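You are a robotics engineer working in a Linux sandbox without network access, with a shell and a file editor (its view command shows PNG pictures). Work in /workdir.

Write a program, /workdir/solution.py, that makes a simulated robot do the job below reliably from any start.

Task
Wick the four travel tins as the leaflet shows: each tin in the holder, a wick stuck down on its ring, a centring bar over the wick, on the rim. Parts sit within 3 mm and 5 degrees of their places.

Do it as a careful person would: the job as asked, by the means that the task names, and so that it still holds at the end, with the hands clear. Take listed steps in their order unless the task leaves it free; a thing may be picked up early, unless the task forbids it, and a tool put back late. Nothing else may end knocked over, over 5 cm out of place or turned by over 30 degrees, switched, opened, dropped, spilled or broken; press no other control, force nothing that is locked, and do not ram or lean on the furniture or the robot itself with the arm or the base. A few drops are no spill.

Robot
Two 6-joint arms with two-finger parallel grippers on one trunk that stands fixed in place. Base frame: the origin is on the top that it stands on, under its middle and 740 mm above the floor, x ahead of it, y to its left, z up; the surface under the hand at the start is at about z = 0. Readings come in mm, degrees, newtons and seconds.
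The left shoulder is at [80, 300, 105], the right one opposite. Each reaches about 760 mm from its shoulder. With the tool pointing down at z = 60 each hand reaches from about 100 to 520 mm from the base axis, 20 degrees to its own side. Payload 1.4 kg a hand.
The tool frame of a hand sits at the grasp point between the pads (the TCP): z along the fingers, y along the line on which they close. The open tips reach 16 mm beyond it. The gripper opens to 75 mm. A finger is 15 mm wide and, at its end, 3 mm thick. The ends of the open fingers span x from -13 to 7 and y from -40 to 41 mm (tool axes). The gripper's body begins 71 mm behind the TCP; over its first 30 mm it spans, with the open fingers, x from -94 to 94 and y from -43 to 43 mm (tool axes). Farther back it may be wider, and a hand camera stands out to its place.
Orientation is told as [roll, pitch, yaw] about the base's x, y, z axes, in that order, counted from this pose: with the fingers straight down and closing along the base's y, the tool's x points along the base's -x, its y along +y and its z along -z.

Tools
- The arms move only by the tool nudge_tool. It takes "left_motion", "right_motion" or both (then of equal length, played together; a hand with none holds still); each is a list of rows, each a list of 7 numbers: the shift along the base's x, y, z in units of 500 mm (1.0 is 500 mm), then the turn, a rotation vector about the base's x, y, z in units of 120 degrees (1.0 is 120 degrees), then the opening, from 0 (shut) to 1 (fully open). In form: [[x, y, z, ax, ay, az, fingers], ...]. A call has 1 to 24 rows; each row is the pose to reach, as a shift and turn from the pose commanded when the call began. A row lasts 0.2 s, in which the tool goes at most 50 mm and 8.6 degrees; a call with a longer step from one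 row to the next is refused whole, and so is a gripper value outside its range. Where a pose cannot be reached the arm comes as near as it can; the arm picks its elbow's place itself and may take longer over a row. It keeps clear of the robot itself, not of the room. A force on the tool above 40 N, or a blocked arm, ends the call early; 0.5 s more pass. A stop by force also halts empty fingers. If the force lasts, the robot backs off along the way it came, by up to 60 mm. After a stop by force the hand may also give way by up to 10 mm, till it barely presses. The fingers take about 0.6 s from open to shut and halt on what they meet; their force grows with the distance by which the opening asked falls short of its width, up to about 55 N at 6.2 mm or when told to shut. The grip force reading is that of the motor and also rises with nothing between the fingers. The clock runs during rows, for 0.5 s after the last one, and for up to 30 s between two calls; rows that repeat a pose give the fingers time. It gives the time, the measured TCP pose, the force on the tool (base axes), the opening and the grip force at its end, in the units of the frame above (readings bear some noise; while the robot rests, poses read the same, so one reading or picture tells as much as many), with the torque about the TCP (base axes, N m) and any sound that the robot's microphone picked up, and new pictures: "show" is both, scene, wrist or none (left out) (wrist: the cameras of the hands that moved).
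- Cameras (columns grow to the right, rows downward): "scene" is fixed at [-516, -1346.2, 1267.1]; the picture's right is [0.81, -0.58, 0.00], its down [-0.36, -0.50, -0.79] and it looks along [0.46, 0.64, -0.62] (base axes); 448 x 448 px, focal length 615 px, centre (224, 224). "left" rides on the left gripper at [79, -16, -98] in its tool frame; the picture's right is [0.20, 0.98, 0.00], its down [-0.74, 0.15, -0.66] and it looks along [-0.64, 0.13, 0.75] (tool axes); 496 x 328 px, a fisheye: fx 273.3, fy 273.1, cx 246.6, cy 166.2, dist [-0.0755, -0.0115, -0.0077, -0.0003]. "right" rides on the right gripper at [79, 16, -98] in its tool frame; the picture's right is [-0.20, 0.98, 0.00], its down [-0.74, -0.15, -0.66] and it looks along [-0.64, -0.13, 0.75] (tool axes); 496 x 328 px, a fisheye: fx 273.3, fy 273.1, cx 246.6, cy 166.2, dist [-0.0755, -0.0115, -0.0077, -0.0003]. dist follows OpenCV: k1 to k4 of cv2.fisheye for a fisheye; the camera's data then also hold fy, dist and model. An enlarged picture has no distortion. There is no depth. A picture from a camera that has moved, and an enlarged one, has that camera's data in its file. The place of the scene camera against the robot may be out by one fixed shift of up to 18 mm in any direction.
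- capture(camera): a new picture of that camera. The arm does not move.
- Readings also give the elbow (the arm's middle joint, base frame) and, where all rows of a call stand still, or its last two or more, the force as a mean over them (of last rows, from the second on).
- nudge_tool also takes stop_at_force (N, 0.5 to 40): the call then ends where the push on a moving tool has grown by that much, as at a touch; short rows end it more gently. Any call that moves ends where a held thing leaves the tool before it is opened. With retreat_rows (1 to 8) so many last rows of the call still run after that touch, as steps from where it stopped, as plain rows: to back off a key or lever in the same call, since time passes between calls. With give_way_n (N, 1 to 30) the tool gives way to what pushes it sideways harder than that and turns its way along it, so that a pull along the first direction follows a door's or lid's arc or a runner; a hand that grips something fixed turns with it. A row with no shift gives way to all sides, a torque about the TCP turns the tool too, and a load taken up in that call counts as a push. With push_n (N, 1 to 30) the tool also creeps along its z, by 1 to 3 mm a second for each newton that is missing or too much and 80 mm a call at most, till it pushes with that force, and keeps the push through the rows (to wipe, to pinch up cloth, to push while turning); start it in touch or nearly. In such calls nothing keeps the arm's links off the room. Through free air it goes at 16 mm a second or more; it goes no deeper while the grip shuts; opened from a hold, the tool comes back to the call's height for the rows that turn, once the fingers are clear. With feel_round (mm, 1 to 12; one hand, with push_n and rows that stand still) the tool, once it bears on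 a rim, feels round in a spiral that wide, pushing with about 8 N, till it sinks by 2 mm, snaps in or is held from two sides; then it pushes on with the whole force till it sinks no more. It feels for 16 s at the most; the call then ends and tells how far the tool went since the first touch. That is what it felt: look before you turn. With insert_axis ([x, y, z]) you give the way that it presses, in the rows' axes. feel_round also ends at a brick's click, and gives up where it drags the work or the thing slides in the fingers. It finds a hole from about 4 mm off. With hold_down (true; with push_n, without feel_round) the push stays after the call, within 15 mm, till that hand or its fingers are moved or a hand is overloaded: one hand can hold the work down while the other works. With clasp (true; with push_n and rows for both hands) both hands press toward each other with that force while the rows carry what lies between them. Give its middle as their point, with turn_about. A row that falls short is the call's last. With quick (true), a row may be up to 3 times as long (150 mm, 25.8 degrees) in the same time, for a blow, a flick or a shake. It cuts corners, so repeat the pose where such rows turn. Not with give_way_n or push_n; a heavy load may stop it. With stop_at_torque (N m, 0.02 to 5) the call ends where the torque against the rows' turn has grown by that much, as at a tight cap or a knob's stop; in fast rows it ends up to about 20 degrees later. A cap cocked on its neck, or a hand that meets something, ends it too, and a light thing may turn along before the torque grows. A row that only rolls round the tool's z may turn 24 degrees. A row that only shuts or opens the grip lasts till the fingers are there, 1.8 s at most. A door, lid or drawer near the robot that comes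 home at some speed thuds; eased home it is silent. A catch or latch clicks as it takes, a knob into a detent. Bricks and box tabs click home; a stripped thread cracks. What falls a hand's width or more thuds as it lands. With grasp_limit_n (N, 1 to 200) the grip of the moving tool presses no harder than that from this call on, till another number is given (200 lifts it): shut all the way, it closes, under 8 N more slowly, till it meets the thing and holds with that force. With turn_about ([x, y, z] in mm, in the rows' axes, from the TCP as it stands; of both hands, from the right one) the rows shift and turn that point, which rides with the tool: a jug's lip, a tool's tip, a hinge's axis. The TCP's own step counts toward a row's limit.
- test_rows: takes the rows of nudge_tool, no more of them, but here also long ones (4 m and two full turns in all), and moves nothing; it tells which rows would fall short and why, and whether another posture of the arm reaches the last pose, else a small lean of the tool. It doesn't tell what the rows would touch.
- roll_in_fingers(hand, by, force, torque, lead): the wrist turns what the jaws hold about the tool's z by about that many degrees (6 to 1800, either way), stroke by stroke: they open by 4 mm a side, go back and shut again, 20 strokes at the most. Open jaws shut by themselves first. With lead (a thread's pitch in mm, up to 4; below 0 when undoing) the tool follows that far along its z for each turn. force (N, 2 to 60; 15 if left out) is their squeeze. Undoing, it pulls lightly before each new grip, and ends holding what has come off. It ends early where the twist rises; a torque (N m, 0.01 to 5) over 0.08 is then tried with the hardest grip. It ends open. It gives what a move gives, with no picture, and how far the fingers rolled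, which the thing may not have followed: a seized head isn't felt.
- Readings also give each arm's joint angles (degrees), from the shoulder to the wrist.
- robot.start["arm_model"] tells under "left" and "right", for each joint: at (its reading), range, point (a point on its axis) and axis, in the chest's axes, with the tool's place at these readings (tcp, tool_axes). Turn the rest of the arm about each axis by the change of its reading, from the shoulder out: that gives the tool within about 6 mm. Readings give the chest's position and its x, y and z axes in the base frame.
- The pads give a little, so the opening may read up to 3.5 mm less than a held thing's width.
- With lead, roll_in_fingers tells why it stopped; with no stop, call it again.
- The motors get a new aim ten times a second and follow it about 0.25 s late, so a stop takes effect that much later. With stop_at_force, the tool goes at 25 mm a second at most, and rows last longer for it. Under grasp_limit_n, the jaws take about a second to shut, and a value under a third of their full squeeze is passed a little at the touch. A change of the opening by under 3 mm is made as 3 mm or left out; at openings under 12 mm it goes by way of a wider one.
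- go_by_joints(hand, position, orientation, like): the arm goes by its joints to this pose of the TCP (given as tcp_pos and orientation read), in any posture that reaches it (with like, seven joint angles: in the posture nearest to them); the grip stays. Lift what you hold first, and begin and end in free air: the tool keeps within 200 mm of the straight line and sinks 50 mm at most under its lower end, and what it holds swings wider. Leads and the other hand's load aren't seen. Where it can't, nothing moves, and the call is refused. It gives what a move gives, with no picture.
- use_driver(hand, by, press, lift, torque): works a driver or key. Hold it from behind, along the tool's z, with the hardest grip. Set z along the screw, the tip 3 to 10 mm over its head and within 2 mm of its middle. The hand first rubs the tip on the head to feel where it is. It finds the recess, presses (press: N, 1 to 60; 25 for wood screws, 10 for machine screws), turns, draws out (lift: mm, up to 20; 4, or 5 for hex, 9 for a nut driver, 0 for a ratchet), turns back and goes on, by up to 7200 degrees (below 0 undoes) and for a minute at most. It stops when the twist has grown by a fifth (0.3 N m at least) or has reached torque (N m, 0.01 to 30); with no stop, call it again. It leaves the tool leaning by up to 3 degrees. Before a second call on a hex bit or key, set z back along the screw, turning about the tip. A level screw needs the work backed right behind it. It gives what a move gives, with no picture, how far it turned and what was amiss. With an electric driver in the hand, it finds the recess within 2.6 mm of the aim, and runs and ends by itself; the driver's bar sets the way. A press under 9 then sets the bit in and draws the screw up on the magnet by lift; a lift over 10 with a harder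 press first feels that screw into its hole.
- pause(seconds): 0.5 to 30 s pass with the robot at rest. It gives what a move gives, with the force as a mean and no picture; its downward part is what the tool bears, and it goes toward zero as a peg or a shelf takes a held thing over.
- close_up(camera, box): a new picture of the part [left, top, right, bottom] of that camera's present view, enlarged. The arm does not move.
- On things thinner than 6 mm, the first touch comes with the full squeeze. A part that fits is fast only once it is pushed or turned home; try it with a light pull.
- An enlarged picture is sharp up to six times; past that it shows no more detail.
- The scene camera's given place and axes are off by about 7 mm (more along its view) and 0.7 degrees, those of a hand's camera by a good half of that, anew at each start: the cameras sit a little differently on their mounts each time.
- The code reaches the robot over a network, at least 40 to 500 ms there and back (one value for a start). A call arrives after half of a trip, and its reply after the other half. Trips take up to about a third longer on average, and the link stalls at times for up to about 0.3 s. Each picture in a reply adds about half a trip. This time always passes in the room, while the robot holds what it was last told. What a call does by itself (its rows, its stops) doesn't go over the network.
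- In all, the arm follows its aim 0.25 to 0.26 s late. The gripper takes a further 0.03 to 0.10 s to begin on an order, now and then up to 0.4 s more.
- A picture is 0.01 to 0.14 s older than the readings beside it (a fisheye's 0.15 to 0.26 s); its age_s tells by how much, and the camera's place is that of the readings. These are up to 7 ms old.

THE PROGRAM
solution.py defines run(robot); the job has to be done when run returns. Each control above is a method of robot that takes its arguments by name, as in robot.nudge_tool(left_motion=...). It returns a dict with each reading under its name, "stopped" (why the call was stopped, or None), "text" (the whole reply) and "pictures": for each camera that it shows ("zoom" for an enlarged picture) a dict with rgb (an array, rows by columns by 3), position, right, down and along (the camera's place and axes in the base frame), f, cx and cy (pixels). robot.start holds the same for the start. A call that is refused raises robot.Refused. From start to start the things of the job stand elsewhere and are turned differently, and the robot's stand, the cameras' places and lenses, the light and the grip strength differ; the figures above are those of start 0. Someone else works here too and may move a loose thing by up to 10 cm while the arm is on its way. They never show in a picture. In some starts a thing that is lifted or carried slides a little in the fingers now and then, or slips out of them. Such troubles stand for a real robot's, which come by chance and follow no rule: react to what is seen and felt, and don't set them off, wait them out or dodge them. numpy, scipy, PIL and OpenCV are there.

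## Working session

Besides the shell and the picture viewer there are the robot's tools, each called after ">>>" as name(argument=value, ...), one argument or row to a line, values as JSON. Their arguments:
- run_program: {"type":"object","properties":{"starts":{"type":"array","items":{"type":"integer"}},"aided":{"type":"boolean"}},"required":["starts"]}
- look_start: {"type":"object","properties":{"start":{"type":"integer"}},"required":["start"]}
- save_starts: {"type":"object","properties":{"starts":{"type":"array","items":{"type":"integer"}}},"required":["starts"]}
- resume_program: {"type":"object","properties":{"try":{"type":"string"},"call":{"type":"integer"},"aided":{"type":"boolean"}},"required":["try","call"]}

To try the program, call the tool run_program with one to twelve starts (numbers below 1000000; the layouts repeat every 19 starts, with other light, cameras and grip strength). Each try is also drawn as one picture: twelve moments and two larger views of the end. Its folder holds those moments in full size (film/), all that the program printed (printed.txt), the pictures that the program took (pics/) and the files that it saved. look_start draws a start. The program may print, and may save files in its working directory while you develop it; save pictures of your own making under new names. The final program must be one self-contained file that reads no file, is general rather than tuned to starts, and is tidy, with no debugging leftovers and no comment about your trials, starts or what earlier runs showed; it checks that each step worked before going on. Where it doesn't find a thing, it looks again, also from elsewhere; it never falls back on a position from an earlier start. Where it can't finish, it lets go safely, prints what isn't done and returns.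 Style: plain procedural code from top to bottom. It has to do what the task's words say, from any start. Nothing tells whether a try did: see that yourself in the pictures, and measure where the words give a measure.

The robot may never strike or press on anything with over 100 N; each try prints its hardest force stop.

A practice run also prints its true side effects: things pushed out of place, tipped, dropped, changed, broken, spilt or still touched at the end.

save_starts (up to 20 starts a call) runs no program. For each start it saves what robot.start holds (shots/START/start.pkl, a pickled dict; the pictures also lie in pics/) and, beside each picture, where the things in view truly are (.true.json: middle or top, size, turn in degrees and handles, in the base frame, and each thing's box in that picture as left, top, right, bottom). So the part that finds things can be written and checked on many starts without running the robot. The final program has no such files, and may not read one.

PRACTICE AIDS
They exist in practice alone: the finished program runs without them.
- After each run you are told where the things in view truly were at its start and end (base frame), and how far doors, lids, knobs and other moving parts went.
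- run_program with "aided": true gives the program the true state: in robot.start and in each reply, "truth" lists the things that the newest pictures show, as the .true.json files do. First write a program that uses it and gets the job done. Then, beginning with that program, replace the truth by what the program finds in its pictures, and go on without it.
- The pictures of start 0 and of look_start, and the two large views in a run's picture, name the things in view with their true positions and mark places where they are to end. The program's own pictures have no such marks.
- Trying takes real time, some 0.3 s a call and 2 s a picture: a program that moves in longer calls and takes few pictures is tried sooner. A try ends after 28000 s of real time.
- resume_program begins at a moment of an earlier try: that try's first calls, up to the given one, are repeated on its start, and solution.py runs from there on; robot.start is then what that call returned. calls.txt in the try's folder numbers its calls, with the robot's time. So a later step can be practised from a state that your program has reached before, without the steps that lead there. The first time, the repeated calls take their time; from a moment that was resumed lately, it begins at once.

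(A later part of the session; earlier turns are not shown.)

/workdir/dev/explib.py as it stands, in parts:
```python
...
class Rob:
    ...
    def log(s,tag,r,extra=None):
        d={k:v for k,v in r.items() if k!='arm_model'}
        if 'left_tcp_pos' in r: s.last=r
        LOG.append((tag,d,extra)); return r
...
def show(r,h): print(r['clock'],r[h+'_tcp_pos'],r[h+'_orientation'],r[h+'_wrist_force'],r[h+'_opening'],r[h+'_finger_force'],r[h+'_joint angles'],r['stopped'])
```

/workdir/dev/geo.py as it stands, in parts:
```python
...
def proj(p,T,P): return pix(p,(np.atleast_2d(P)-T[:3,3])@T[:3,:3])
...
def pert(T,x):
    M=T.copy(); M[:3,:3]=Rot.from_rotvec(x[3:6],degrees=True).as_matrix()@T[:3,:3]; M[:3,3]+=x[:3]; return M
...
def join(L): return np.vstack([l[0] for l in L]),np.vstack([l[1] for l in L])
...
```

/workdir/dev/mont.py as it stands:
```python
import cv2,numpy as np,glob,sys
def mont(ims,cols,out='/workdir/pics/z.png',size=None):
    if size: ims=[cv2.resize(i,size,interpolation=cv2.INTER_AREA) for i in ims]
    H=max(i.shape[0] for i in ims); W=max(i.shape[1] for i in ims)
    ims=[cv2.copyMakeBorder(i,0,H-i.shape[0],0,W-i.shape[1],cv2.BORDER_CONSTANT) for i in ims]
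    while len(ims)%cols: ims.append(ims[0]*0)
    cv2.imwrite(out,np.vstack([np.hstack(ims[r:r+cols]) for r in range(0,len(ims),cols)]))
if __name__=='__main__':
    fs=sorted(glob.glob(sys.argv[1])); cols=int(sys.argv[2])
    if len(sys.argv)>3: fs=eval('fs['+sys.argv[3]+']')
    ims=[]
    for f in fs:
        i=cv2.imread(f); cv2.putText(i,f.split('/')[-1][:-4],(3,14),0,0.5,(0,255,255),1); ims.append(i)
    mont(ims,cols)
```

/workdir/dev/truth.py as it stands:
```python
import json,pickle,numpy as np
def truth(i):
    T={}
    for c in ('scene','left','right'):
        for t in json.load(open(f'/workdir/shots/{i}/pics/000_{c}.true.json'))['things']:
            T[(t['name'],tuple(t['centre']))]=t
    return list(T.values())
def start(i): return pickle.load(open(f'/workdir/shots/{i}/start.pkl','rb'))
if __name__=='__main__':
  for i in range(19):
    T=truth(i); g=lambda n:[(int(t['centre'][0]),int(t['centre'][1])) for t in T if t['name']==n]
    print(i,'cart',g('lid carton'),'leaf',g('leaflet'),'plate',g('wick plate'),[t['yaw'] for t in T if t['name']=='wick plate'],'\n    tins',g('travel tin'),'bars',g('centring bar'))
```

View /workdir/pics/z.png

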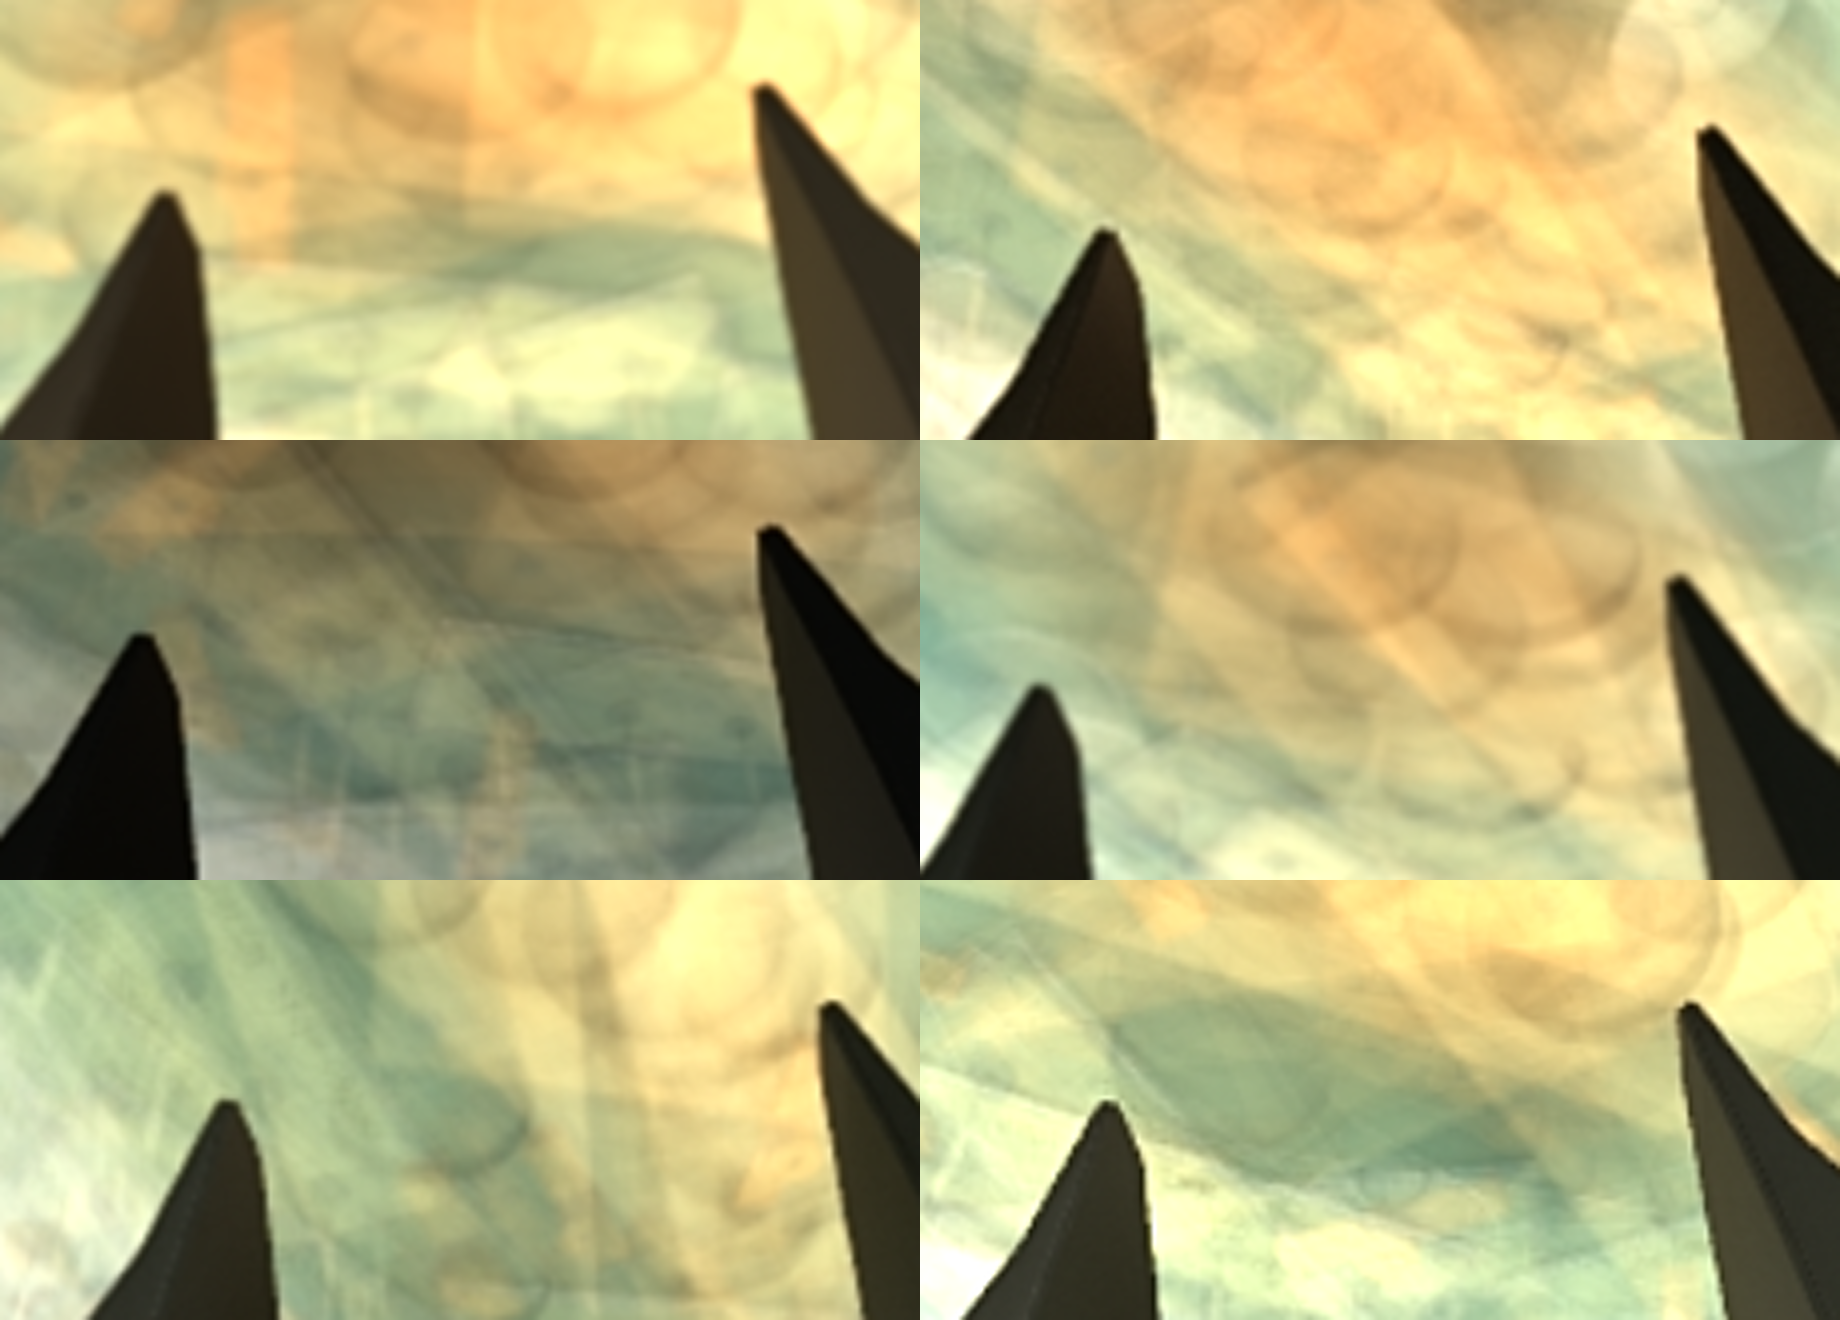

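```bash
cd /workdir/dev; cat > m8.py <<'E'
from geo import *
from truth import start
np.set_printoptions(suppress=True,linewidth=200,precision=2)
def mount(h):
    s=1 if h=='right' else -1
    T=np.eye(4); M=np.array([[-.203*s,-.7385,-.643],[.9792,-.153*s,-.1332*s],[0,-.6567,.7542]]); u,_,v=np.linalg.svd(M); T[:3,:3]=u@v; T[:3,3]=[79,16.3*s,-98]; return T
def tips(p,img,h):
    out=[]
    for side in (-1,1):
        u=proj(p,mount(h),[3.5,39*side,15])[0]
        x0,y0=int(u[0]-32),int(u[1]-28)
        g=cv2.resize(img[y0:y0+72,x0:x0+64].max(2).astype(np.float32),None,fx=6,fy=6,interpolation=cv2.INTER_CUBIC)
        dark=np.percentile(g,8); th=(dark+np.percentile(g,45))/2
        for it in range(2):
            n,lab,st,_=cv2.connectedComponentsWithStats((g<th).astype(np.uint8))
            k=1+st[1:,4].argmax(); ys,xs=np.nonzero(lab==k); top=ys<ys.min()+15
            c=np.array([xs[top].mean(),ys[top].mean()])
            w=g[max(0,int(c[1])-36):int(c[1])+48,max(0,int(c[0])-36):int(c[0])+36]
            th=(np.percentile(w,8)+np.percentile(w,65))/2
        out.append((c+.5)/6+[x0,y0])
    return np.array(out)
def solve(p,u,h,ref):
    T=mount(h)
    s=least_squares(lambda x:(proj(p,pert(T,np.r_[x,0,0,0]),[[ref[0],-ref[1],ref[2]],[ref[0],ref[1],ref[2]]])-u).ravel(),np.zeros(3)); return s.x,s.fun
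if __name__=='__main__':
  X=[]
  for i in range(19):
    st=start(i)
    for h in('right','left'):
        p=st['pictures'][h]; u=tips(p,p['rgb'],h); x,f=solve(p,u,h,(3.5,39,15))
        print(i,h,x,f[1].round(2),end='  ')
        if i in(4,1,10): print('comp',solve(p,tips(p,np.load(f'comp_{i}_{h}.npy'),h),h,(3.5,39,15))[0],end='')
        print()
        if abs(f).max()<1.2 and abs(x).max()<12: X.append(x)
  print(len(X),np.mean(X,0),np.std(X,0))
E
python3 m8.py
```

```text
0 right [ -0.07  13.45 -14.78] -13.56  
0 left [-3.21  3.39  1.74] 0.2  
1 right [-11.81   1.1    1.14] -8.59  comp [-8.73  0.15  5.12]
1 left [-6.03 -4.46 10.87] -0.08  comp [-5.95 -4.49 10.89]
2 right [-3.43 -0.43 -0.92] 0.32  
2 left [-2.59  0.53 -0.89] -0.15  
3 right [-1.54  0.18 -0.2 ] 0.27  
3 left [ 2.72 -0.15 -5.95] 0.53  
4 right [-4.94 -0.3  -0.74] -0.22  comp [-5.01 -0.26 -0.58]
4 left [-1.29  1.01  2.89] -0.03  comp [-1.27  0.99  3.12]
5 right [-2.71  1.54 11.91] 0.1  
5 left [-3.37  0.56 -1.65] 0.51  
6 right [-4.78  0.19 -3.28] 0.28  
6 left [-0.51 -3.65 -2.01] 0.66  
7 right [-4.15  8.59  2.19] -1.33  
7 left [1.4  0.87 3.67] 0.22  
8 right [-5.33  1.77  5.42] 0.41  
8 left [0.41 1.36 2.46] 0.45  
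9 right [-10.55  -0.54   0.97] 0.08  
9 left [-4.01 -0.    0.98] -0.13  
10 right [ 0.02 -8.2   1.61] -0.09  comp [-0.24 -8.15  1.97]
10 left [ 0.92 -0.59 -1.96] -0.05  comp [ 1.06 -0.57 -2.06]
11 right [-3.29 -2.48  7.26] 0.25  
11 left [ 1.35 -4.07 -4.34] -0.44  
12 right [ 0.46  3.3  -6.64] -0.59  
12 left [-7.28  0.87  2.86] -0.02  
13 right [-14.53  -6.91  11.27] -11.73  
13 left [  3.88   3.54 -16.62] -13.7  
14 right [-0.13  1.63 -1.75] 0.1  
14 left [-6.14  0.69  8.33] 0.07  
15 right [-20.21  -1.53  18.06] -9.42  
15 left [-1.76  3.34 -5.19] 0.13  
16 right [-2.51  1.76  1.53] 0.49  
16 left [-10.32  -1.03   3.3 ] 0.15  
17 right [-3.46  1.46 -0.64] -0.1  
17 left [-12.29  -0.32   4.92] -0.03  
18 right [-8.    1.11  7.21] -0.11  
18 left [ 0.79 -4.07 -2.05] 0.37  
31 [-2.87 -0.14  1.12] [3.32 2.51 4.54]
```

```bash
cd /workdir/dev; cat > p1_base.py <<'E'
import cv2
import numpy as np
from scipy.ndimage import gaussian_filter, map_coordinates
from scipy.spatial.transform import Rotation

# Sizes of the parts, in mm.
HOLDER_TOP, POCKET_FLOOR, POCKET_RADIUS, POCKET_PITCH = 16.0, 6.0, 29.6, 90.0
TIN_RADIUS, TIN_HEIGHT, TIN_FLOOR, RING_RADIUS = 29.0, 38.0, 0.8, 9.3
WICK_LENGTH, TAB_RADIUS, TAB_TOP, PLATE_TOP = 90.0, 7.5, 2.0, 6.0
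BAR_HEIGHT, HUB_RADIUS = 22.0, 9.0

HANDS = ("left", "right")
JOINTS = [0, 1, 3, 4, 5, 6]
TOOL_DOWN = np.diag([-1.0, 1.0, -1.0])
FINGERTIP = (6.0, 39.0, 14.6)

WORLD = {}
ARMS = {}


class GiveUp(Exception):
    """A step cannot be done."""


# ---------------------------------------------------------------- geometry

def turn(vector):
    """Rotation matrix of a rotation vector in degrees."""
    return Rotation.from_rotvec(vector, degrees=True).as_matrix()


def turn_vector(matrix):
    return Rotation.from_matrix(matrix).as_rotvec(degrees=True)


def frame(position=(0, 0, 0), rotation=None):
    pose = np.eye(4)
    pose[:3, 3] = position
    if rotation is not None:
        pose[:3, :3] = rotation
    return pose


def inverse(pose):
    return frame(-pose[:3, :3].T @ pose[:3, 3], pose[:3, :3].T)


def apply(pose, points):
    return np.asarray(points, float) @ pose[:3, :3].T + pose[:3, 3]


def nudged(pose, change):
    """The pose shifted by change[:3] and turned about its own origin by change[3:6]."""
    return frame(pose[:3, 3] + change[:3], turn(change[3:6]) @ pose[:3, :3])


def shifted(pose, shift):
    return frame(pose[:3, 3] + shift, pose[:3, :3])


def difference(pose, other):
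    """The change that leads from other to pose."""
    return np.r_[pose[:3, 3] - other[:3, 3], turn_vector(pose[:3, :3] @ other[:3, :3].T)]


def tool_pose(position, heading, tilt):
    """Fingers down, closing across the heading, their tips swung towards it by tilt."""
    return frame(position, turn([0, 0, heading]) @ turn([0, -tilt, 0]) @ TOOL_DOWN)


def wrap(angle, period=360.0):
    return (angle + period / 2) % period - period / 2


def bearing(vector):
    return np.degrees(np.arctan2(vector[1], vector[0]))


def unit(vector):
    return vector / (np.linalg.norm(vector, axis=-1, keepdims=True) + 1e-12)


def squared_up(matrix):
    left, _, right = np.linalg.svd(matrix)
    return left @ right


# ---------------------------------------------------------------- the arms

def set_up_arm(hand):
    start = WORLD["robot"].start
    model = start["arm_model"][hand]
    chest = np.array(start["chest position"])
    side = 1.0 if hand == "right" else -1.0
    mount = squared_up([[-0.203 * side, -0.7385, -0.643], [0.9792, -0.153 * side, -0.1332 * side], [0, -0.6567, 0.7542]])
    points = np.array(model["point"])[JOINTS] + chest
    ARMS[hand] = {
        "at": np.array(model["at"])[JOINTS],
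        "range": np.array(model["range"])[JOINTS],
        "points": points,
        "axes": unit(np.array(model["axis"])[JOINTS]),
        "tool": frame(model["tcp"] + chest, squared_up(np.array(model["tool_axes"]).T)),
        "base": points[0, :2],
        "nominal mount": frame([79, 16.3 * side, -98], mount),
        "mount": frame([79, 16.3 * side, -98], mount),
        "errors": np.zeros(len(ERROR_SIZES)),
        "spread": np.diag(ERROR_SIZES ** 2),
        "views": [],
        "fix": np.eye(4),
        "opening": 1.0,
        "load": [],
    }


def forward(hand, angles):
    """Tool poses, joint axes and joint points for rows of joint angles."""
    arm = ARMS[hand]
    angles = np.atleast_2d(angles)
    poses = np.tile(np.eye(4), (len(angles), 1, 1))
    axes, points = [], []
    for axis, point, change in zip(arm["axes"], arm["points"], (angles - arm["at"]).T):
        axes.append(poses[:, :3, :3] @ axis)
        points.append(poses[:, :3, :3] @ point + poses[:, :3, 3])
        step = np.tile(np.eye(4), (len(angles), 1, 1))
        step[:, :3, :3] = turn(change[:, None] * axis)
        step[:, :3, 3] = point - step[:, :3, :3] @ point
        poses = poses @ step
    return poses @ arm["tool"], np.stack(axes, 1), np.stack(points, 1)


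def joint_angles(hand, poses):
    """Joint angles for tool poses, and for each the degrees left to the nearest joint limit."""
    arm = ARMS[hand]
    poses = np.asarray(poses).reshape(-1, 4, 4)
    wrist = poses[:, :3, 3] + poses[:, :3, :3] @ [-44, 0, -166]
    around = np.degrees(np.arctan2(wrist[:, 1] - arm["base"][1], wrist[:, 0] - arm["base"][0]))
    heading = np.degrees(np.arctan2(-poses[:, 0, 1], poses[:, 1, 1]))
    angles = np.tile([0.0, 20, 90, 60, 90, 0], (len(poses), 1))
    angles[:, 0] = around * arm["axes"][0, 2]
    angles[:, 5] = wrap(heading - around) * np.sign(arm["axes"][0, 2]) * -1
    for _ in range(14):
        reached, axes, points = forward(hand, angles)
        twist = np.radians(turn_vector(poses[:, :3, :3] @ reached[:, :3, :3].transpose(0, 2, 1)))
        miss = np.c_[poses[:, :3, 3] - reached[:, :3, 3], 200 * twist]
        rates = np.concatenate([np.cross(axes, reached[:, None, :3, 3] - points), 200 * axes], 2)
        step = np.degrees(np.linalg.solve(rates @ rates.transpose(0, 2, 1) + 20 * np.eye(6), rates @ miss[..., None])[..., 0])
        angles += step / np.maximum(1, np.abs(step).max(1, keepdims=True) / 25)
        angles[:, 2] = np.maximum(angles[:, 2], 12)
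    margin = np.minimum(angles - arm["range"][:, 0], arm["range"][:, 1] - angles)
    margin[:, 2] = np.minimum(margin[:, 2], (angles[:, 2] - 22) / 2)
    return angles, np.where(np.linalg.norm(miss, axis=1) < 1, margin.min(1), -30)


def read_pose(hand):
    now = WORLD["now"]
    rotation = Rotation.from_euler("xyz", now[hand + "_orientation"], degrees=True).as_matrix()
    return frame(now[hand + "_tcp_pos"], rotation @ TOOL_DOWN)


def read_angles(hand):
    return np.array(WORLD["now"][hand + "_joint angles"])[JOINTS]


# The readings' errors: six joint offsets, three joints' sag, the arm's place and the camera's.
ERROR_SIZES = np.array([1.0, 1.0, 1.0, 3.0, 2.5, 4.0, 0.15, 0.25, 0.4,
                        14.0, 14.0, 3.0, 0.1, 0.15, 1.0, 4.0, 4.0, 4.0, 0.25, 0.25, 0.25])
VIEW_SCATTER = np.array([0.7, 0.7, 0.5, 0.12, 0.12, 0.15])


def correction(hand, angles, errors=None):
    """The transforms that take the read tool pose to the true one, for rows of joint angles."""
    errors = ARMS[hand]["errors"] if errors is None else errors
    angles = np.atleast_2d(angles)
    poses, axes, points = forward(hand, angles)
    weights = [(points[:, 1] + points[:, 2]) / 2, (points[:, 2] + points[:, 3]) / 2, points[:, 4],
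               poses[:, :3, 3] + poses[:, :3, :3] @ [-40, 0, -120]]
    offsets = np.tile(errors[:6], (len(angles), 1))
    for joint in (1, 2, 3):
        for centre, mass in list(zip(weights, (1.2, 1.0, 0.6, 0.8)))[joint - 1:]:
            moment = np.cross(centre - points[:, joint], [0, 0, -0.00981 * mass])
            offsets[:, joint] += errors[5 + joint] * (moment * axes[:, joint]).sum(1)
    base = frame([*ARMS[hand]["base"], 0])
    return nudged(base, errors[9:15]) @ inverse(base) @ forward(hand, angles + offsets)[0] @ np.linalg.inv(poses)


def camera_mount(hand, errors):
    return nudged(ARMS[hand]["nominal mount"], errors[15:21])


def true_pose(hand):
    return ARMS[hand]["fix"] @ correction(hand, read_angles(hand))[0] @ read_pose(hand)


def reading_for(hand, poses):
    """What the tool's pose has to read for the tool to be at these true poses."""
    poses = inverse(ARMS[hand]["fix"]) @ np.asarray(poses).reshape(-1, 4, 4)
    readings = np.linalg.inv(correction(hand, ARMS[hand]["at"])) @ poses
    return np.linalg.inv(correction(hand, joint_angles(hand, readings)[0])) @ poses


def model_cameras(hand, views, errors):
    angles = np.array([view["angles"] for view in views])
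    return correction(hand, angles, errors) @ np.array([view["read"] for view in views]) @ camera_mount(hand, errors)


def camera_rates(hand, views):
    """The modelled camera poses of the views, and how they change with each of the errors."""
    errors = ARMS[hand]["errors"]
    cameras = model_cameras(hand, views, errors)
    rates = np.zeros((len(views), 6, len(errors)))
    for k in range(len(errors)):
        moved = model_cameras(hand, views, errors + 0.01 * np.eye(len(errors))[k])
        rates[:, :3, k] = (moved[:, :3, 3] - cameras[:, :3, 3]) / 0.01
        rates[:, 3:, k] = turn_vector(moved[:, :3, :3] @ cameras[:, :3, :3].transpose(0, 2, 1)) / 0.01
    return cameras, rates


def calibrate(hand):
    """Fit the arm's errors to all views in which the holder told where the camera was."""
    arm = ARMS[hand]
    for _ in range(3):
        normal = np.diag(ERROR_SIZES ** -2.0)
        pull = -normal @ arm["errors"]
        if arm["views"]:
            for view, camera, rates in zip(arm["views"], *camera_rates(hand, arm["views"])):
                weight = np.linalg.inv(view["spread"] + np.diag(VIEW_SCATTER ** 2))
                miss = difference(view["camera"], camera)
                weight = weight / (1 + (miss @ weight @ miss / 30 if view.get("used") else 0))
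                normal += rates.T @ weight @ rates
                pull += rates.T @ weight @ miss
                view["used"] = True
        if "tips" in arm:
            def tip_places(errors):
                return apply(inverse(camera_mount(hand, errors)), fingertips()).ravel()
            rates = np.array([tip_places(arm["errors"] + step) - tip_places(arm["errors"] - step)
                              for step in 0.01 * np.eye(len(pull))]).T / 0.02
            normal += rates.T @ rates / 0.1
            pull += rates.T @ (arm["tips"].ravel() - tip_places(arm["errors"])) / 0.1
        arm["spread"] = np.linalg.inv(normal)
        arm["errors"] = arm["errors"] + arm["spread"] @ pull
    arm["mount"] = camera_mount(hand, arm["errors"])
    arm["fix"] = np.eye(4)


def fingertips():
    return np.array([FINGERTIP, FINGERTIP]) * [[1, -1, 1], [1, 1, 1]]


def call(name, **arguments):
    """Use one of the robot's controls and keep its readings."""
    reply = getattr(WORLD["robot"], name)(**arguments)
    if "left_tcp_pos" in reply:
        WORLD["now"] = reply
    return reply


def play(hand, readings, **options):
    """One call that takes the tool's reading through these poses, from the one it has."""
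    here = read_pose(hand)
    rows = [[*(change[:3] / 500), *(change[3:] / 120), ARMS[hand]["opening"]]
            for change in (difference(reading, here) for reading in readings)]
    return call("nudge_tool", **{hand + "_motion": np.round(rows, 6).tolist()}, **options)


def between(start, goal, step):
    """Poses on the straight way to the goal, at most step mm and 7 degrees apart."""
    change = difference(goal, start)
    count = int(max(1, np.ceil(np.linalg.norm(change[:3]) / step), np.ceil(np.linalg.norm(change[3:]) / 7)))
    return [nudged(start, change * (k + 1) / count) for k in range(count)]


def move(hand, goal, step=30, **options):
    """Go straight to a true pose."""
    readings = between(read_pose(hand), reading_for(hand, goal)[0], step)
    while True:
        reply = play(hand, readings[:14], **options)
        readings = readings[14:]
        if reply["stopped"] or not readings:
            return reply


def stand(hand, rows=1, **options):
    return play(hand, [read_pose(hand)] * rows, **options)


def set_fingers(hand, width, **options):
    ARMS[hand]["opening"] = width / 75
    return stand(hand, 2, **options)


# ---------------------------------------------------------------- pictures

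def pixels(view, points):
    """Where points given in the camera's frame lie in the picture."""
    x, y, z = np.moveaxis(np.asarray(points, float), -1, 0)
    if view.get("model") == "fisheye":
        radius = np.hypot(x, y) + 1e-9
        angle = np.minimum(np.arctan2(radius, z), 1.3)
        scale = angle * np.polyval([*view["dist"][::-1], 1], angle ** 2) / radius
    else:
        scale = 1 / np.maximum(z, 1e-3)
    return np.stack([view["cx"] + view["f"] * scale * x, view["cy"] + view.get("fy", view["f"]) * scale * y], -1)


def project(view, points):
    return pixels(view, apply(inverse(view["camera"]), points))


def rays(view, places):
    """Unit directions in the camera's frame through places of the picture."""
    flat = (np.asarray(places, float) - [view["cx"], view["cy"]]) / [view["f"], view.get("fy", view["f"])]
    if view.get("model") != "fisheye":
        return unit(np.concatenate([flat, np.ones_like(flat[..., :1])], -1))
    bent = angle = np.linalg.norm(flat, axis=-1, keepdims=True)
    for _ in range(8):
        angle = np.minimum(bent / np.polyval([*view["dist"][::-1], 1], angle ** 2), 1.3)
    return np.concatenate([np.sin(angle) * unit(flat), np.cos(angle)], -1)


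def on_level(view, places, height):
    """The points at this height that the places of the picture show."""
    camera = view["camera"]
    ways = rays(view, places) @ camera[:3, :3].T
    return camera[:3, 3] + ways * (height - camera[2, 3]) / np.minimum(ways[..., 2:], -0.02)


def sample(image, places):
    return map_coordinates(image, [places[..., 1] - 0.5, places[..., 0] - 0.5], order=1, mode="nearest")


def in_picture(view, places, border=0):
    height, width = view["rgb"].shape[:2]
    return ((places > border) & (places < [width - border, height - border])).all(-1)


def as_view(hand, picture):
    view = dict(picture, hand=hand, angles=read_angles(hand), read=read_pose(hand))
    view["camera"] = true_pose(hand) @ ARMS[hand]["mount"]
    view["image"] = gaussian_filter(picture["rgb"].astype(np.float32), (0.6, 0.6, 0))
    return view


def look(hand):
    return as_view(hand, call("capture", camera=hand)["pictures"][hand])


def look_closer(hand, points, border=8):
    """An enlarged picture that holds these points."""
    lens = WORLD["robot"].start["pictures"][hand]
    size = np.array(lens["rgb"].shape[1::-1])
    places = pixels(lens, apply(inverse(true_pose(hand) @ ARMS[hand]["mount"]), points))
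    half = np.clip(np.ptp(places, axis=0).max() / 2 + border, 42, size[1] / 2 - 1)
    middle = np.clip((places.min(0) + places.max(0)) / 2, half, size - half)
    box = [int(value) for value in np.r_[middle - half, middle + half]]
    return as_view(hand, call("close_up", camera=hand, box=box)["pictures"]["zoom"])
E
cat > p2_edges.py <<'E'


# ---------------------------------------------------------------- fitting shapes to edges

# How an edge shows: colour weights, and whether it is a step down outwards, any step, or a dark line.
WOOD_EDGE = (0.8, 0.2, 0.0, "down")
HOLE_EDGE = (-0.8, -0.2, 0.0, "down")
BRIGHT_EDGE = (0.33, 0.33, 0.33, "down")
DARK_LINE = (0.33, 0.33, 0.33, "line")
RED_EDGE = (1.0, -1.0, 0.0, "down")
ANY_EDGE = (1.0, 1.0, 1.0, "any")


def circle(centre, radius, count, look_as):
    angle = (np.arange(count) + 0.5) * 2 * np.pi / count
    outward = np.c_[np.cos(angle), np.sin(angle), np.zeros(count)]
    return centre + radius * outward, np.cross([0, 0, 1], outward), look_as


def line(start, end, count, look_as):
    start, end = np.array(start, float), np.array(end, float)
    share = (np.arange(count)[:, None] + 0.5) / count
    return start + share * (end - start), np.tile(unit(end - start), (count, 1)), look_as


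def rectangle(half_x, half_y, height, spacing, look_as):
    corners = np.array([[half_x, -half_y, height], [half_x, half_y, height], [-half_x, half_y, height], [-half_x, -half_y, height]])
    return [line(a, b, int(np.linalg.norm(b - a) / spacing), look_as) for a, b in zip(corners, np.roll(corners, -1, 0))]


def only(edge, keep):
    return edge[0][keep], edge[1][keep], edge[2]


def outline_mask(view, bodies, grow=3):
    """Mask of the picture's parts that these convex sets of points cover."""
    mask = np.zeros(view["rgb"].shape[:2], np.uint8)
    for body in bodies:
        places = np.clip(project(view, body), -3000, 3000)
        cv2.fillConvexPoly(mask, cv2.convexHull(np.round(places - 0.5).astype(np.int32)), 1)
    return cv2.dilate(mask, np.ones((2 * grow + 1, 2 * grow + 1), np.uint8)) > 0


def cylinder(centre, radius, low, high):
    return np.vstack([circle(np.r_[centre[:2], z], radius, 20, None)[0] for z in (low, high)])


def hand_mask(view):
    """Where the hand's own fingers and body, or the lens's rim, hide the room."""
    hand = view["hand"]
    tool = view["camera"] @ inverse(ARMS[hand]["mount"])
    half = view.get("opening", WORLD["now"][hand + "_opening"]) / 2
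    sections = [(16, -3, 6.5, 3), (-4, -13, 7.5, 8), (-30, -30, 9, 21), (-52, -45, 10, 32), (-71, -58, 10, 32)]
    bodies = []
    for side in (-1, 1):
        rings = [[(x, side * (half + y), z) for x in (back, front) for y in (0, thick)] for z, back, front, thick in sections]
        bodies += [apply(tool, a + b) for a, b in zip(rings, rings[1:])]
    bodies += [apply(tool, [(x, y, z) for x in (-60, 8) for y in (edge, edge + 20) for z in (-69, -95)]) for edge in range(-60, 60, 20)]
    mask = outline_mask(view, bodies, int(round(view["f"] / 130)))
    if view.get("model") == "fisheye":
        rows, columns = np.indices(mask.shape)
        mask |= np.hypot(columns - view["cx"], rows - view["cy"]) > 246
    return mask


def find_edges(view, points, tangents, looks, reach, hidden):
    """For each model point (in the camera's frame), the picture's edge nearest across it."""
    places = pixels(view, points)
    along = unit(pixels(view, points + 0.1 * tangents) - places)
    outward = np.c_[-along[:, 1], along[:, 0]]
    offsets = np.arange(-reach - 2, reach + 2.01, 0.5)
    grid = places[:, None] + outward[:, None] * offsets[:, None]
    profile = sum(np.stack([sample(view["image"][..., c], grid + k * along[:, None]) for c in range(3)], -1) for k in (-1.2, 0, 1.2)) / 3
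    weights = np.array([each[:3] for each in looks])
    kinds = np.array([each[3] for each in looks])
    level = (profile * weights[:, None]).sum(-1)
    response = level[:, 2:-6] - level[:, 6:-2]
    response = np.where((kinds == "any")[:, None], np.linalg.norm(profile[:, 2:-6] - profile[:, 6:-2], axis=-1) / 1.7, response)
    response = np.where((kinds == "line")[:, None], np.minimum(level[:, :-8], level[:, 8:]) - level[:, 4:-4], response)
    offsets = offsets[4:-4]
    peak = np.zeros(response.shape, bool)
    peak[:, 1:-1] = (response[:, 1:-1] >= response[:, :-2]) & (response[:, 1:-1] > response[:, 2:])
    peak &= sample(hidden.astype(np.uint8), grid[:, 4:-4]) == 0
    best = np.clip(np.where(peak, response * np.exp(-0.7 * (offsets / reach) ** 2), 0).argmax(1), 1, len(offsets) - 2)
    rows = np.arange(len(points))
    before, at, after = (response[rows, best + k] for k in (-1, 0, 1))
    offset = offsets[best] + 0.25 * np.clip((before - after) / np.minimum(before - 2 * at + after, -1e-6), -1, 1)
    visible = in_picture(view, places, 4) & (points[:, 2] > 10) & (sample(hidden.astype(np.uint8), places) == 0)
    found = visible & peak[rows, best] & (at > 2 + 0.04 * profile.mean((1, 2)))
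    return places + outward * offset[:, None], outward, found, visible


def fit_shape(view, edges, placing, spread, reaches, hidden, start=None, noise=1.2):
    """Find the parameters with which placing(parameters) puts the edges, in the camera's frame, on those of the picture.

    spread is the parameters' covariance beforehand. Gives the parameters, the information that the picture adds,
    the number of edge points that agree and their share of the visible ones."""
    points, tangents = np.vstack([edge[0] for edge in edges]), np.vstack([edge[1] for edge in edges])
    looks = [edge[2] for edge in edges for _ in edge[0]]
    prior = np.linalg.inv(spread)
    values = np.zeros(len(prior)) if start is None else np.array(start, float)
    for reach in reaches:
        pose = placing(values)
        targets, outward, found, visible = find_edges(view, apply(pose, points), tangents @ pose[:3, :3].T, looks, reach, hidden)

        def misses(values):
            return ((pixels(view, apply(placing(values), points[found])) - targets[found]) * outward[found]).sum(1)

        rates = np.array([misses(values + step) - misses(values) for step in 0.01 * np.eye(len(values))]).T / 0.01
        for scale in (reach / 2, reach / 3, reach / 4, reach / 5):
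            miss = misses(values)
            weight = 1 / (1 + (miss / max(scale, 0.5)) ** 2) ** 2 / noise ** 2
            information = rates.T @ (rates * weight[:, None])
            values = values - np.linalg.solve(information + prior, rates.T @ (weight * miss) + prior @ values)
    agree = int((np.abs(misses(values)) < max(0.8, view["f"] / 700)).sum())
    return values, information, agree, agree / max(visible.sum(), 1)


def pocket(index):
    """Middle of a pocket, on the table's level."""
    return apply(WORLD["holder"], [0, (index - 1.5) * POCKET_PITCH, 0])


def holder_edges():
    edges = rectangle(45, 195, HOLDER_TOP, 6, WOOD_EDGE)
    edges += [circle([32 * a, 182 * b, HOLDER_TOP + 0.3], 3.9, 8, ANY_EDGE) for a in (-1, 1) for b in (-1, 1)]
    for index in range(4):
        if index not in WORLD["tins"]:
            edges.append(circle([0, (index - 1.5) * POCKET_PITCH, HOLDER_TOP], POCKET_RADIUS, 40, HOLE_EDGE))
    return edges


def sight_holder(view, bodies=(), reaches=(6, 4, 3, 2, 2), start=None):
    """Correct the view's camera pose by the holder's edges. Gives the fit if it is good."""
    hand, guess = view["hand"], view["camera"]
    tins = [cylinder(pocket(index), TIN_RADIUS, HOLDER_TOP, POCKET_FLOOR + TIN_HEIGHT) for index in WORLD["tins"]]
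    hidden = hand_mask(view) | outline_mask(view, [*tins, *bodies])
    rates = camera_rates(hand, [view])[1][0]
    spread = rates @ ARMS[hand]["spread"] @ rates.T + np.diag(VIEW_SCATTER ** 2)

    def placing(change):
        return inverse(nudged(guess, change)) @ WORLD["holder"]

    change, information, agree, share = fit_shape(view, holder_edges(), placing, spread, reaches, hidden, start)
    return {"change": change, "information": information, "agree": agree, "share": share, "prior": spread}


def find_fingertips(hand, views):
    """Where the open fingers' tips lie in the camera's frame, from the mean of several pictures."""
    view, mount = views[0], ARMS[hand]["nominal mount"]
    mean = np.mean([each["rgb"] for each in views], 0).max(2).astype(np.float32)
    places = []
    for tip in apply(inverse(mount), fingertips()):
        corner = (pixels(view, tip) - [32, 28]).astype(int)
        patch = cv2.resize(mean[corner[1]:corner[1] + 72, corner[0]:corner[0] + 64], None, fx=6, fy=6, interpolation=cv2.INTER_CUBIC)
        threshold = np.percentile(patch, [8, 45]).mean()
        for _ in range(2):
            _, labels, stats, _ = cv2.connectedComponentsWithStats((patch < threshold).astype(np.uint8))
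            rows, columns = np.nonzero(labels == 1 + stats[1:, 4].argmax())
            top = rows < rows.min() + 15
            x, y = int(columns[top].mean()), int(rows[top].mean())
            threshold = np.percentile(patch[max(0, y - 36):y + 48, max(0, x - 36):x + 36], [8, 65]).mean()
        places.append(corner + (np.array([columns[top].mean(), rows[top].mean()]) + 0.5) / 6)
    ways = rays(view, places)
    across = mount[:3, :3].T @ [0, 2 * FINGERTIP[1], 0]
    lengths, miss = np.linalg.lstsq(np.c_[-ways[0], ways[1]], across, rcond=None)[:2]
    tips = ways * lengths[:, None]
    if miss[0] < 1.5 ** 2 and np.linalg.norm(apply(mount, tips) - fingertips(), axis=1).max() < 20:
        ARMS[hand]["tips"] = tips
E
cat > dbg.py <<'E'

import pickle as _pk
_LOG=[]
_call=call
def call(name, **a):
    r=_call(name, **a)
    _LOG.append((name,a,{k:v for k,v in r.items() if k not in('pictures','arm_model')}))
    return r
_VIEWS=[]
_as_view=as_view
def as_view(hand,picture):
    v=_as_view(hand,picture); v['opening']=WORLD['now'][hand+'_opening']; v['n']=len(_LOG)
    _VIEWS.append(dict({k:x for k,x in v.items() if k!='image'},mount=ARMS[hand]['mount'].copy()))
    return v
def _save(): _pk.dump(dict(log=_LOG,views=_VIEWS,arms={h:{k:v for k,v in a.items() if k!='views'} for h,a in ARMS.items()},world={k:v for k,v in WORLD.items() if k not in('robot','now')}),open('log.pkl','wb'))
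def say(tag,h):
    r=WORLD['now']; T=true_pose(h)
    print(len(_LOG),tag,'t',r['clock'],'true',T[:3,3].round(1),'F',r[h+'_wrist_force'],'op',r[h+'_opening'],r[h+'_finger_force'],r['stopped'],[l for l in r['text'].split('\n') if not l.startswith(('left','right','chest','clock'))])
np.set_printoptions(suppress=True,linewidth=200,precision=2)
E
cat > off.py <<'E'
"""offline helpers"""
import sys,pickle,types,numpy as np,cv2
from truth import start,truth
from mont import mont
def load(parts=('p1_base.py','p2_edges.py')):
    m=types.ModuleType('sol'); exec(compile('\n'.join(open('/workdir/dev/'+p).read() for p in parts),'sol','exec'),m.__dict__); return m
def init(m,S):
    st=start(S%19); m.WORLD.clear(); m.WORLD.update(robot=types.SimpleNamespace(start=st),now=st,tins=set())
    for h in m.HANDS: m.set_up_arm(h)
def dots(m,view,P,im=None,sc=1.5,col=(255,0,255)):
    if im is None: im=cv2.resize(view['rgb'][:,:,::-1],None,fx=sc,fy=sc,interpolation=cv2.INTER_CUBIC)
    for q in m.project(view,P):
        if np.all(np.abs(q)<3000): cv2.circle(im,(int((q[0]*sc-.5)*16),int((q[1]*sc-.5)*16)),14,col,-1,cv2.LINE_AA,4)
    return im
np.set_printoptions(suppress=True,linewidth=200,precision=2)
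E
cat > m9.py <<'E'
from off import *
import time
m=load(); ims=[]
for S,(cx,cy) in {4:(320,-175),1:(320,-75),10:(220,125)}.items():
    init(m,S); m.WORLD['holder']=m.frame([cx,cy,0])
    L=pickle.load(open(f'../runs/006_start{S}/log.pkl','rb'))
    for h in ('right','left'):
        V=[]
        for tag,r,st in L:
            if tag=='view' and h in r['pictures']:
                m.WORLD['now']=st; V.append(m.as_view(h,r['pictures'][h]))
        m.find_fingertips(h,V[:8]); m.calibrate(h); E=[];t0=time.time()
        a,mg=m.joint_angles(h,[v['read'] for v in V]); print('ik',abs(a-[v['angles'] for v in V]).max(0),mg.min())
        for i,v in enumerate(V):
            v['camera']=m.model_cameras(h,[v],m.ARMS[h]['errors'])[0]
            if i<2:
                f=max([m.sight_holder(v,reaches=(24,16,10,6,4,3,2),start=np.r_[0,0,0,np.random.randn(3)*3*(k>0)]) for k in range(6)],key=lambda f:f['agree'])
            else: f=m.sight_holder(v)
            sp=np.linalg.inv(f['information']+np.eye(6)*1e-4)
            raw=sp@(f['information']+np.linalg.inv(f['prior']))@f['change']
            g=v['camera']; v['camera']=m.nudged(g,f['change'])
            if i in(3,20): 
                im=dots(m,v,m.apply(m.WORLD['holder'],np.vstack([e[0] for e in m.holder_edges()])),sc=1.3)
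                c,_=cv2.findContours(cv2.resize(m.hand_mask(v).astype(np.uint8),None,fx=1.3,fy=1.3),1,1); cv2.drawContours(im,c,-1,(0,255,0)); ims.append(im)
            E.append(np.r_[f['change'],raw,f['share'],np.sqrt(np.diag(sp))])
            if f['share']>.6:
                m.ARMS[h]['views'].append(dict(angles=v['angles'],read=v['read'],camera=m.nudged(g,raw),spread=sp)); m.calibrate(h)
        E=np.array(E); print(S,h,'share',np.percentile(E[:,12],[0,10,50]),'post',E[8:,:6].std(0),'raw',np.median(abs(E[8:,6:12]),0)*1.48,'exp',np.median(E[:,13:],0),time.time()-t0); print('   ',m.ARMS[h]['errors'])
mont(ims,3)
E
python3 m9.py
```

```text
ik [0.14 0.14 0.19 0.14 0.11 0.14] 3.963888263953123
4 right share [0.85 0.9  0.95] post [0.48 0.44 0.16 0.06 0.05 0.11] raw [0.88 0.5  0.37 0.05 0.14 0.19] exp [1.33 1.03 1.27 0.2  0.36 0.12] 8.164916515350342
    [-0.17  0.04 -0.39  1.8  -2.41  4.79  0.09  0.1   0.74  9.91 -7.35  1.25 -0.25 -0.16 -0.19 -2.48 -0.05 -0.64  0.02 -0.18  0.05]
ik [0.14 0.13 0.17 0.15 0.14 0.14] 4.193383139218781
4 left share [0.87 0.93 0.96] post [0.5  0.39 0.2  0.08 0.05 0.12] raw [0.82 0.46 0.47 0.09 0.18 0.16] exp [1.35 0.65 1.83 0.19 0.45 0.12] 6.314755201339722
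    [-0.    0.15 -0.6   1.31  0.33 -2.83  0.07  0.09  0.48  4.8  -2.4   0.67  0.07 -0.37  0.01  1.24  1.    2.73  0.01  0.04 -0.01]
ik [0.12 0.15 0.16 0.11 0.08 0.13] 4.1367800315964445
1 right share [0.91 0.94 0.96] post [0.4  0.42 0.12 0.05 0.04 0.1 ] raw [1.03 0.72 0.45 0.09 0.19 0.16] exp [1.24 1.   1.39 0.17 0.37 0.12] 6.65492844581604
    [  0.25  -0.18  -0.35  -3.9    0.82   1.75   0.05   0.04   0.24 -15.63  -2.14   2.11  -0.05  -0.2    0.25  -5.78  -0.12   4.64  -0.11  -0.13  -0.14]
ik [0.1  0.14 0.2  0.16 0.09 0.15] 4.262275922378123
1 left share [0.89 0.91 0.95] post [0.46 0.43 0.29 0.11 0.08 0.11] raw [0.79 0.59 0.48 0.08 0.19 0.14] exp [1.32 0.96 1.84 0.2  0.45 0.14] 6.372027158737183
    [ 0.19  0.12 -0.69  0.39  0.62 -1.12  0.06  0.11  0.42  2.38 -0.84  1.15  0.04 -0.2  -0.19 -3.64 -3.69 10.07  0.45  0.16  0.12]
ik [0.07 0.15 0.19 0.11 0.09 0.12] 4.981550524789668
10 right share [0.89 0.92 0.95] post [0.56 0.48 0.22 0.07 0.07 0.14] raw [1.11 0.63 0.34 0.1  0.29 0.21] exp [2.46 0.56 1.37 0.17 0.66 0.09] 6.0841498374938965
    [-0.19  0.16  0.17  3.76 -0.15 -3.65  0.05  0.13  0.47 18.93  2.73 -2.72 -0.1  -0.38 -0.21  1.98 -6.33 -0.01  0.28 -0.15  0.04]
ik [0.14 0.15 0.14 0.1  0.1  0.18] 3.6982059621524854
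10 left share [0.94 0.96 0.98] post [0.51 0.43 0.19 0.07 0.05 0.11] raw [0.97 0.72 0.65 0.16 0.2  0.17] exp [1.5  0.84 1.09 0.16 0.41 0.09] 5.916444778442383
    [ 0.47  0.   -0.76  2.44  1.35  3.44  0.04  0.22  0.7  13.41  2.34 -1.   -0.03 -0.42 -0.47  3.48 -0.   -2.65  0.26 -0.    0.03]
```

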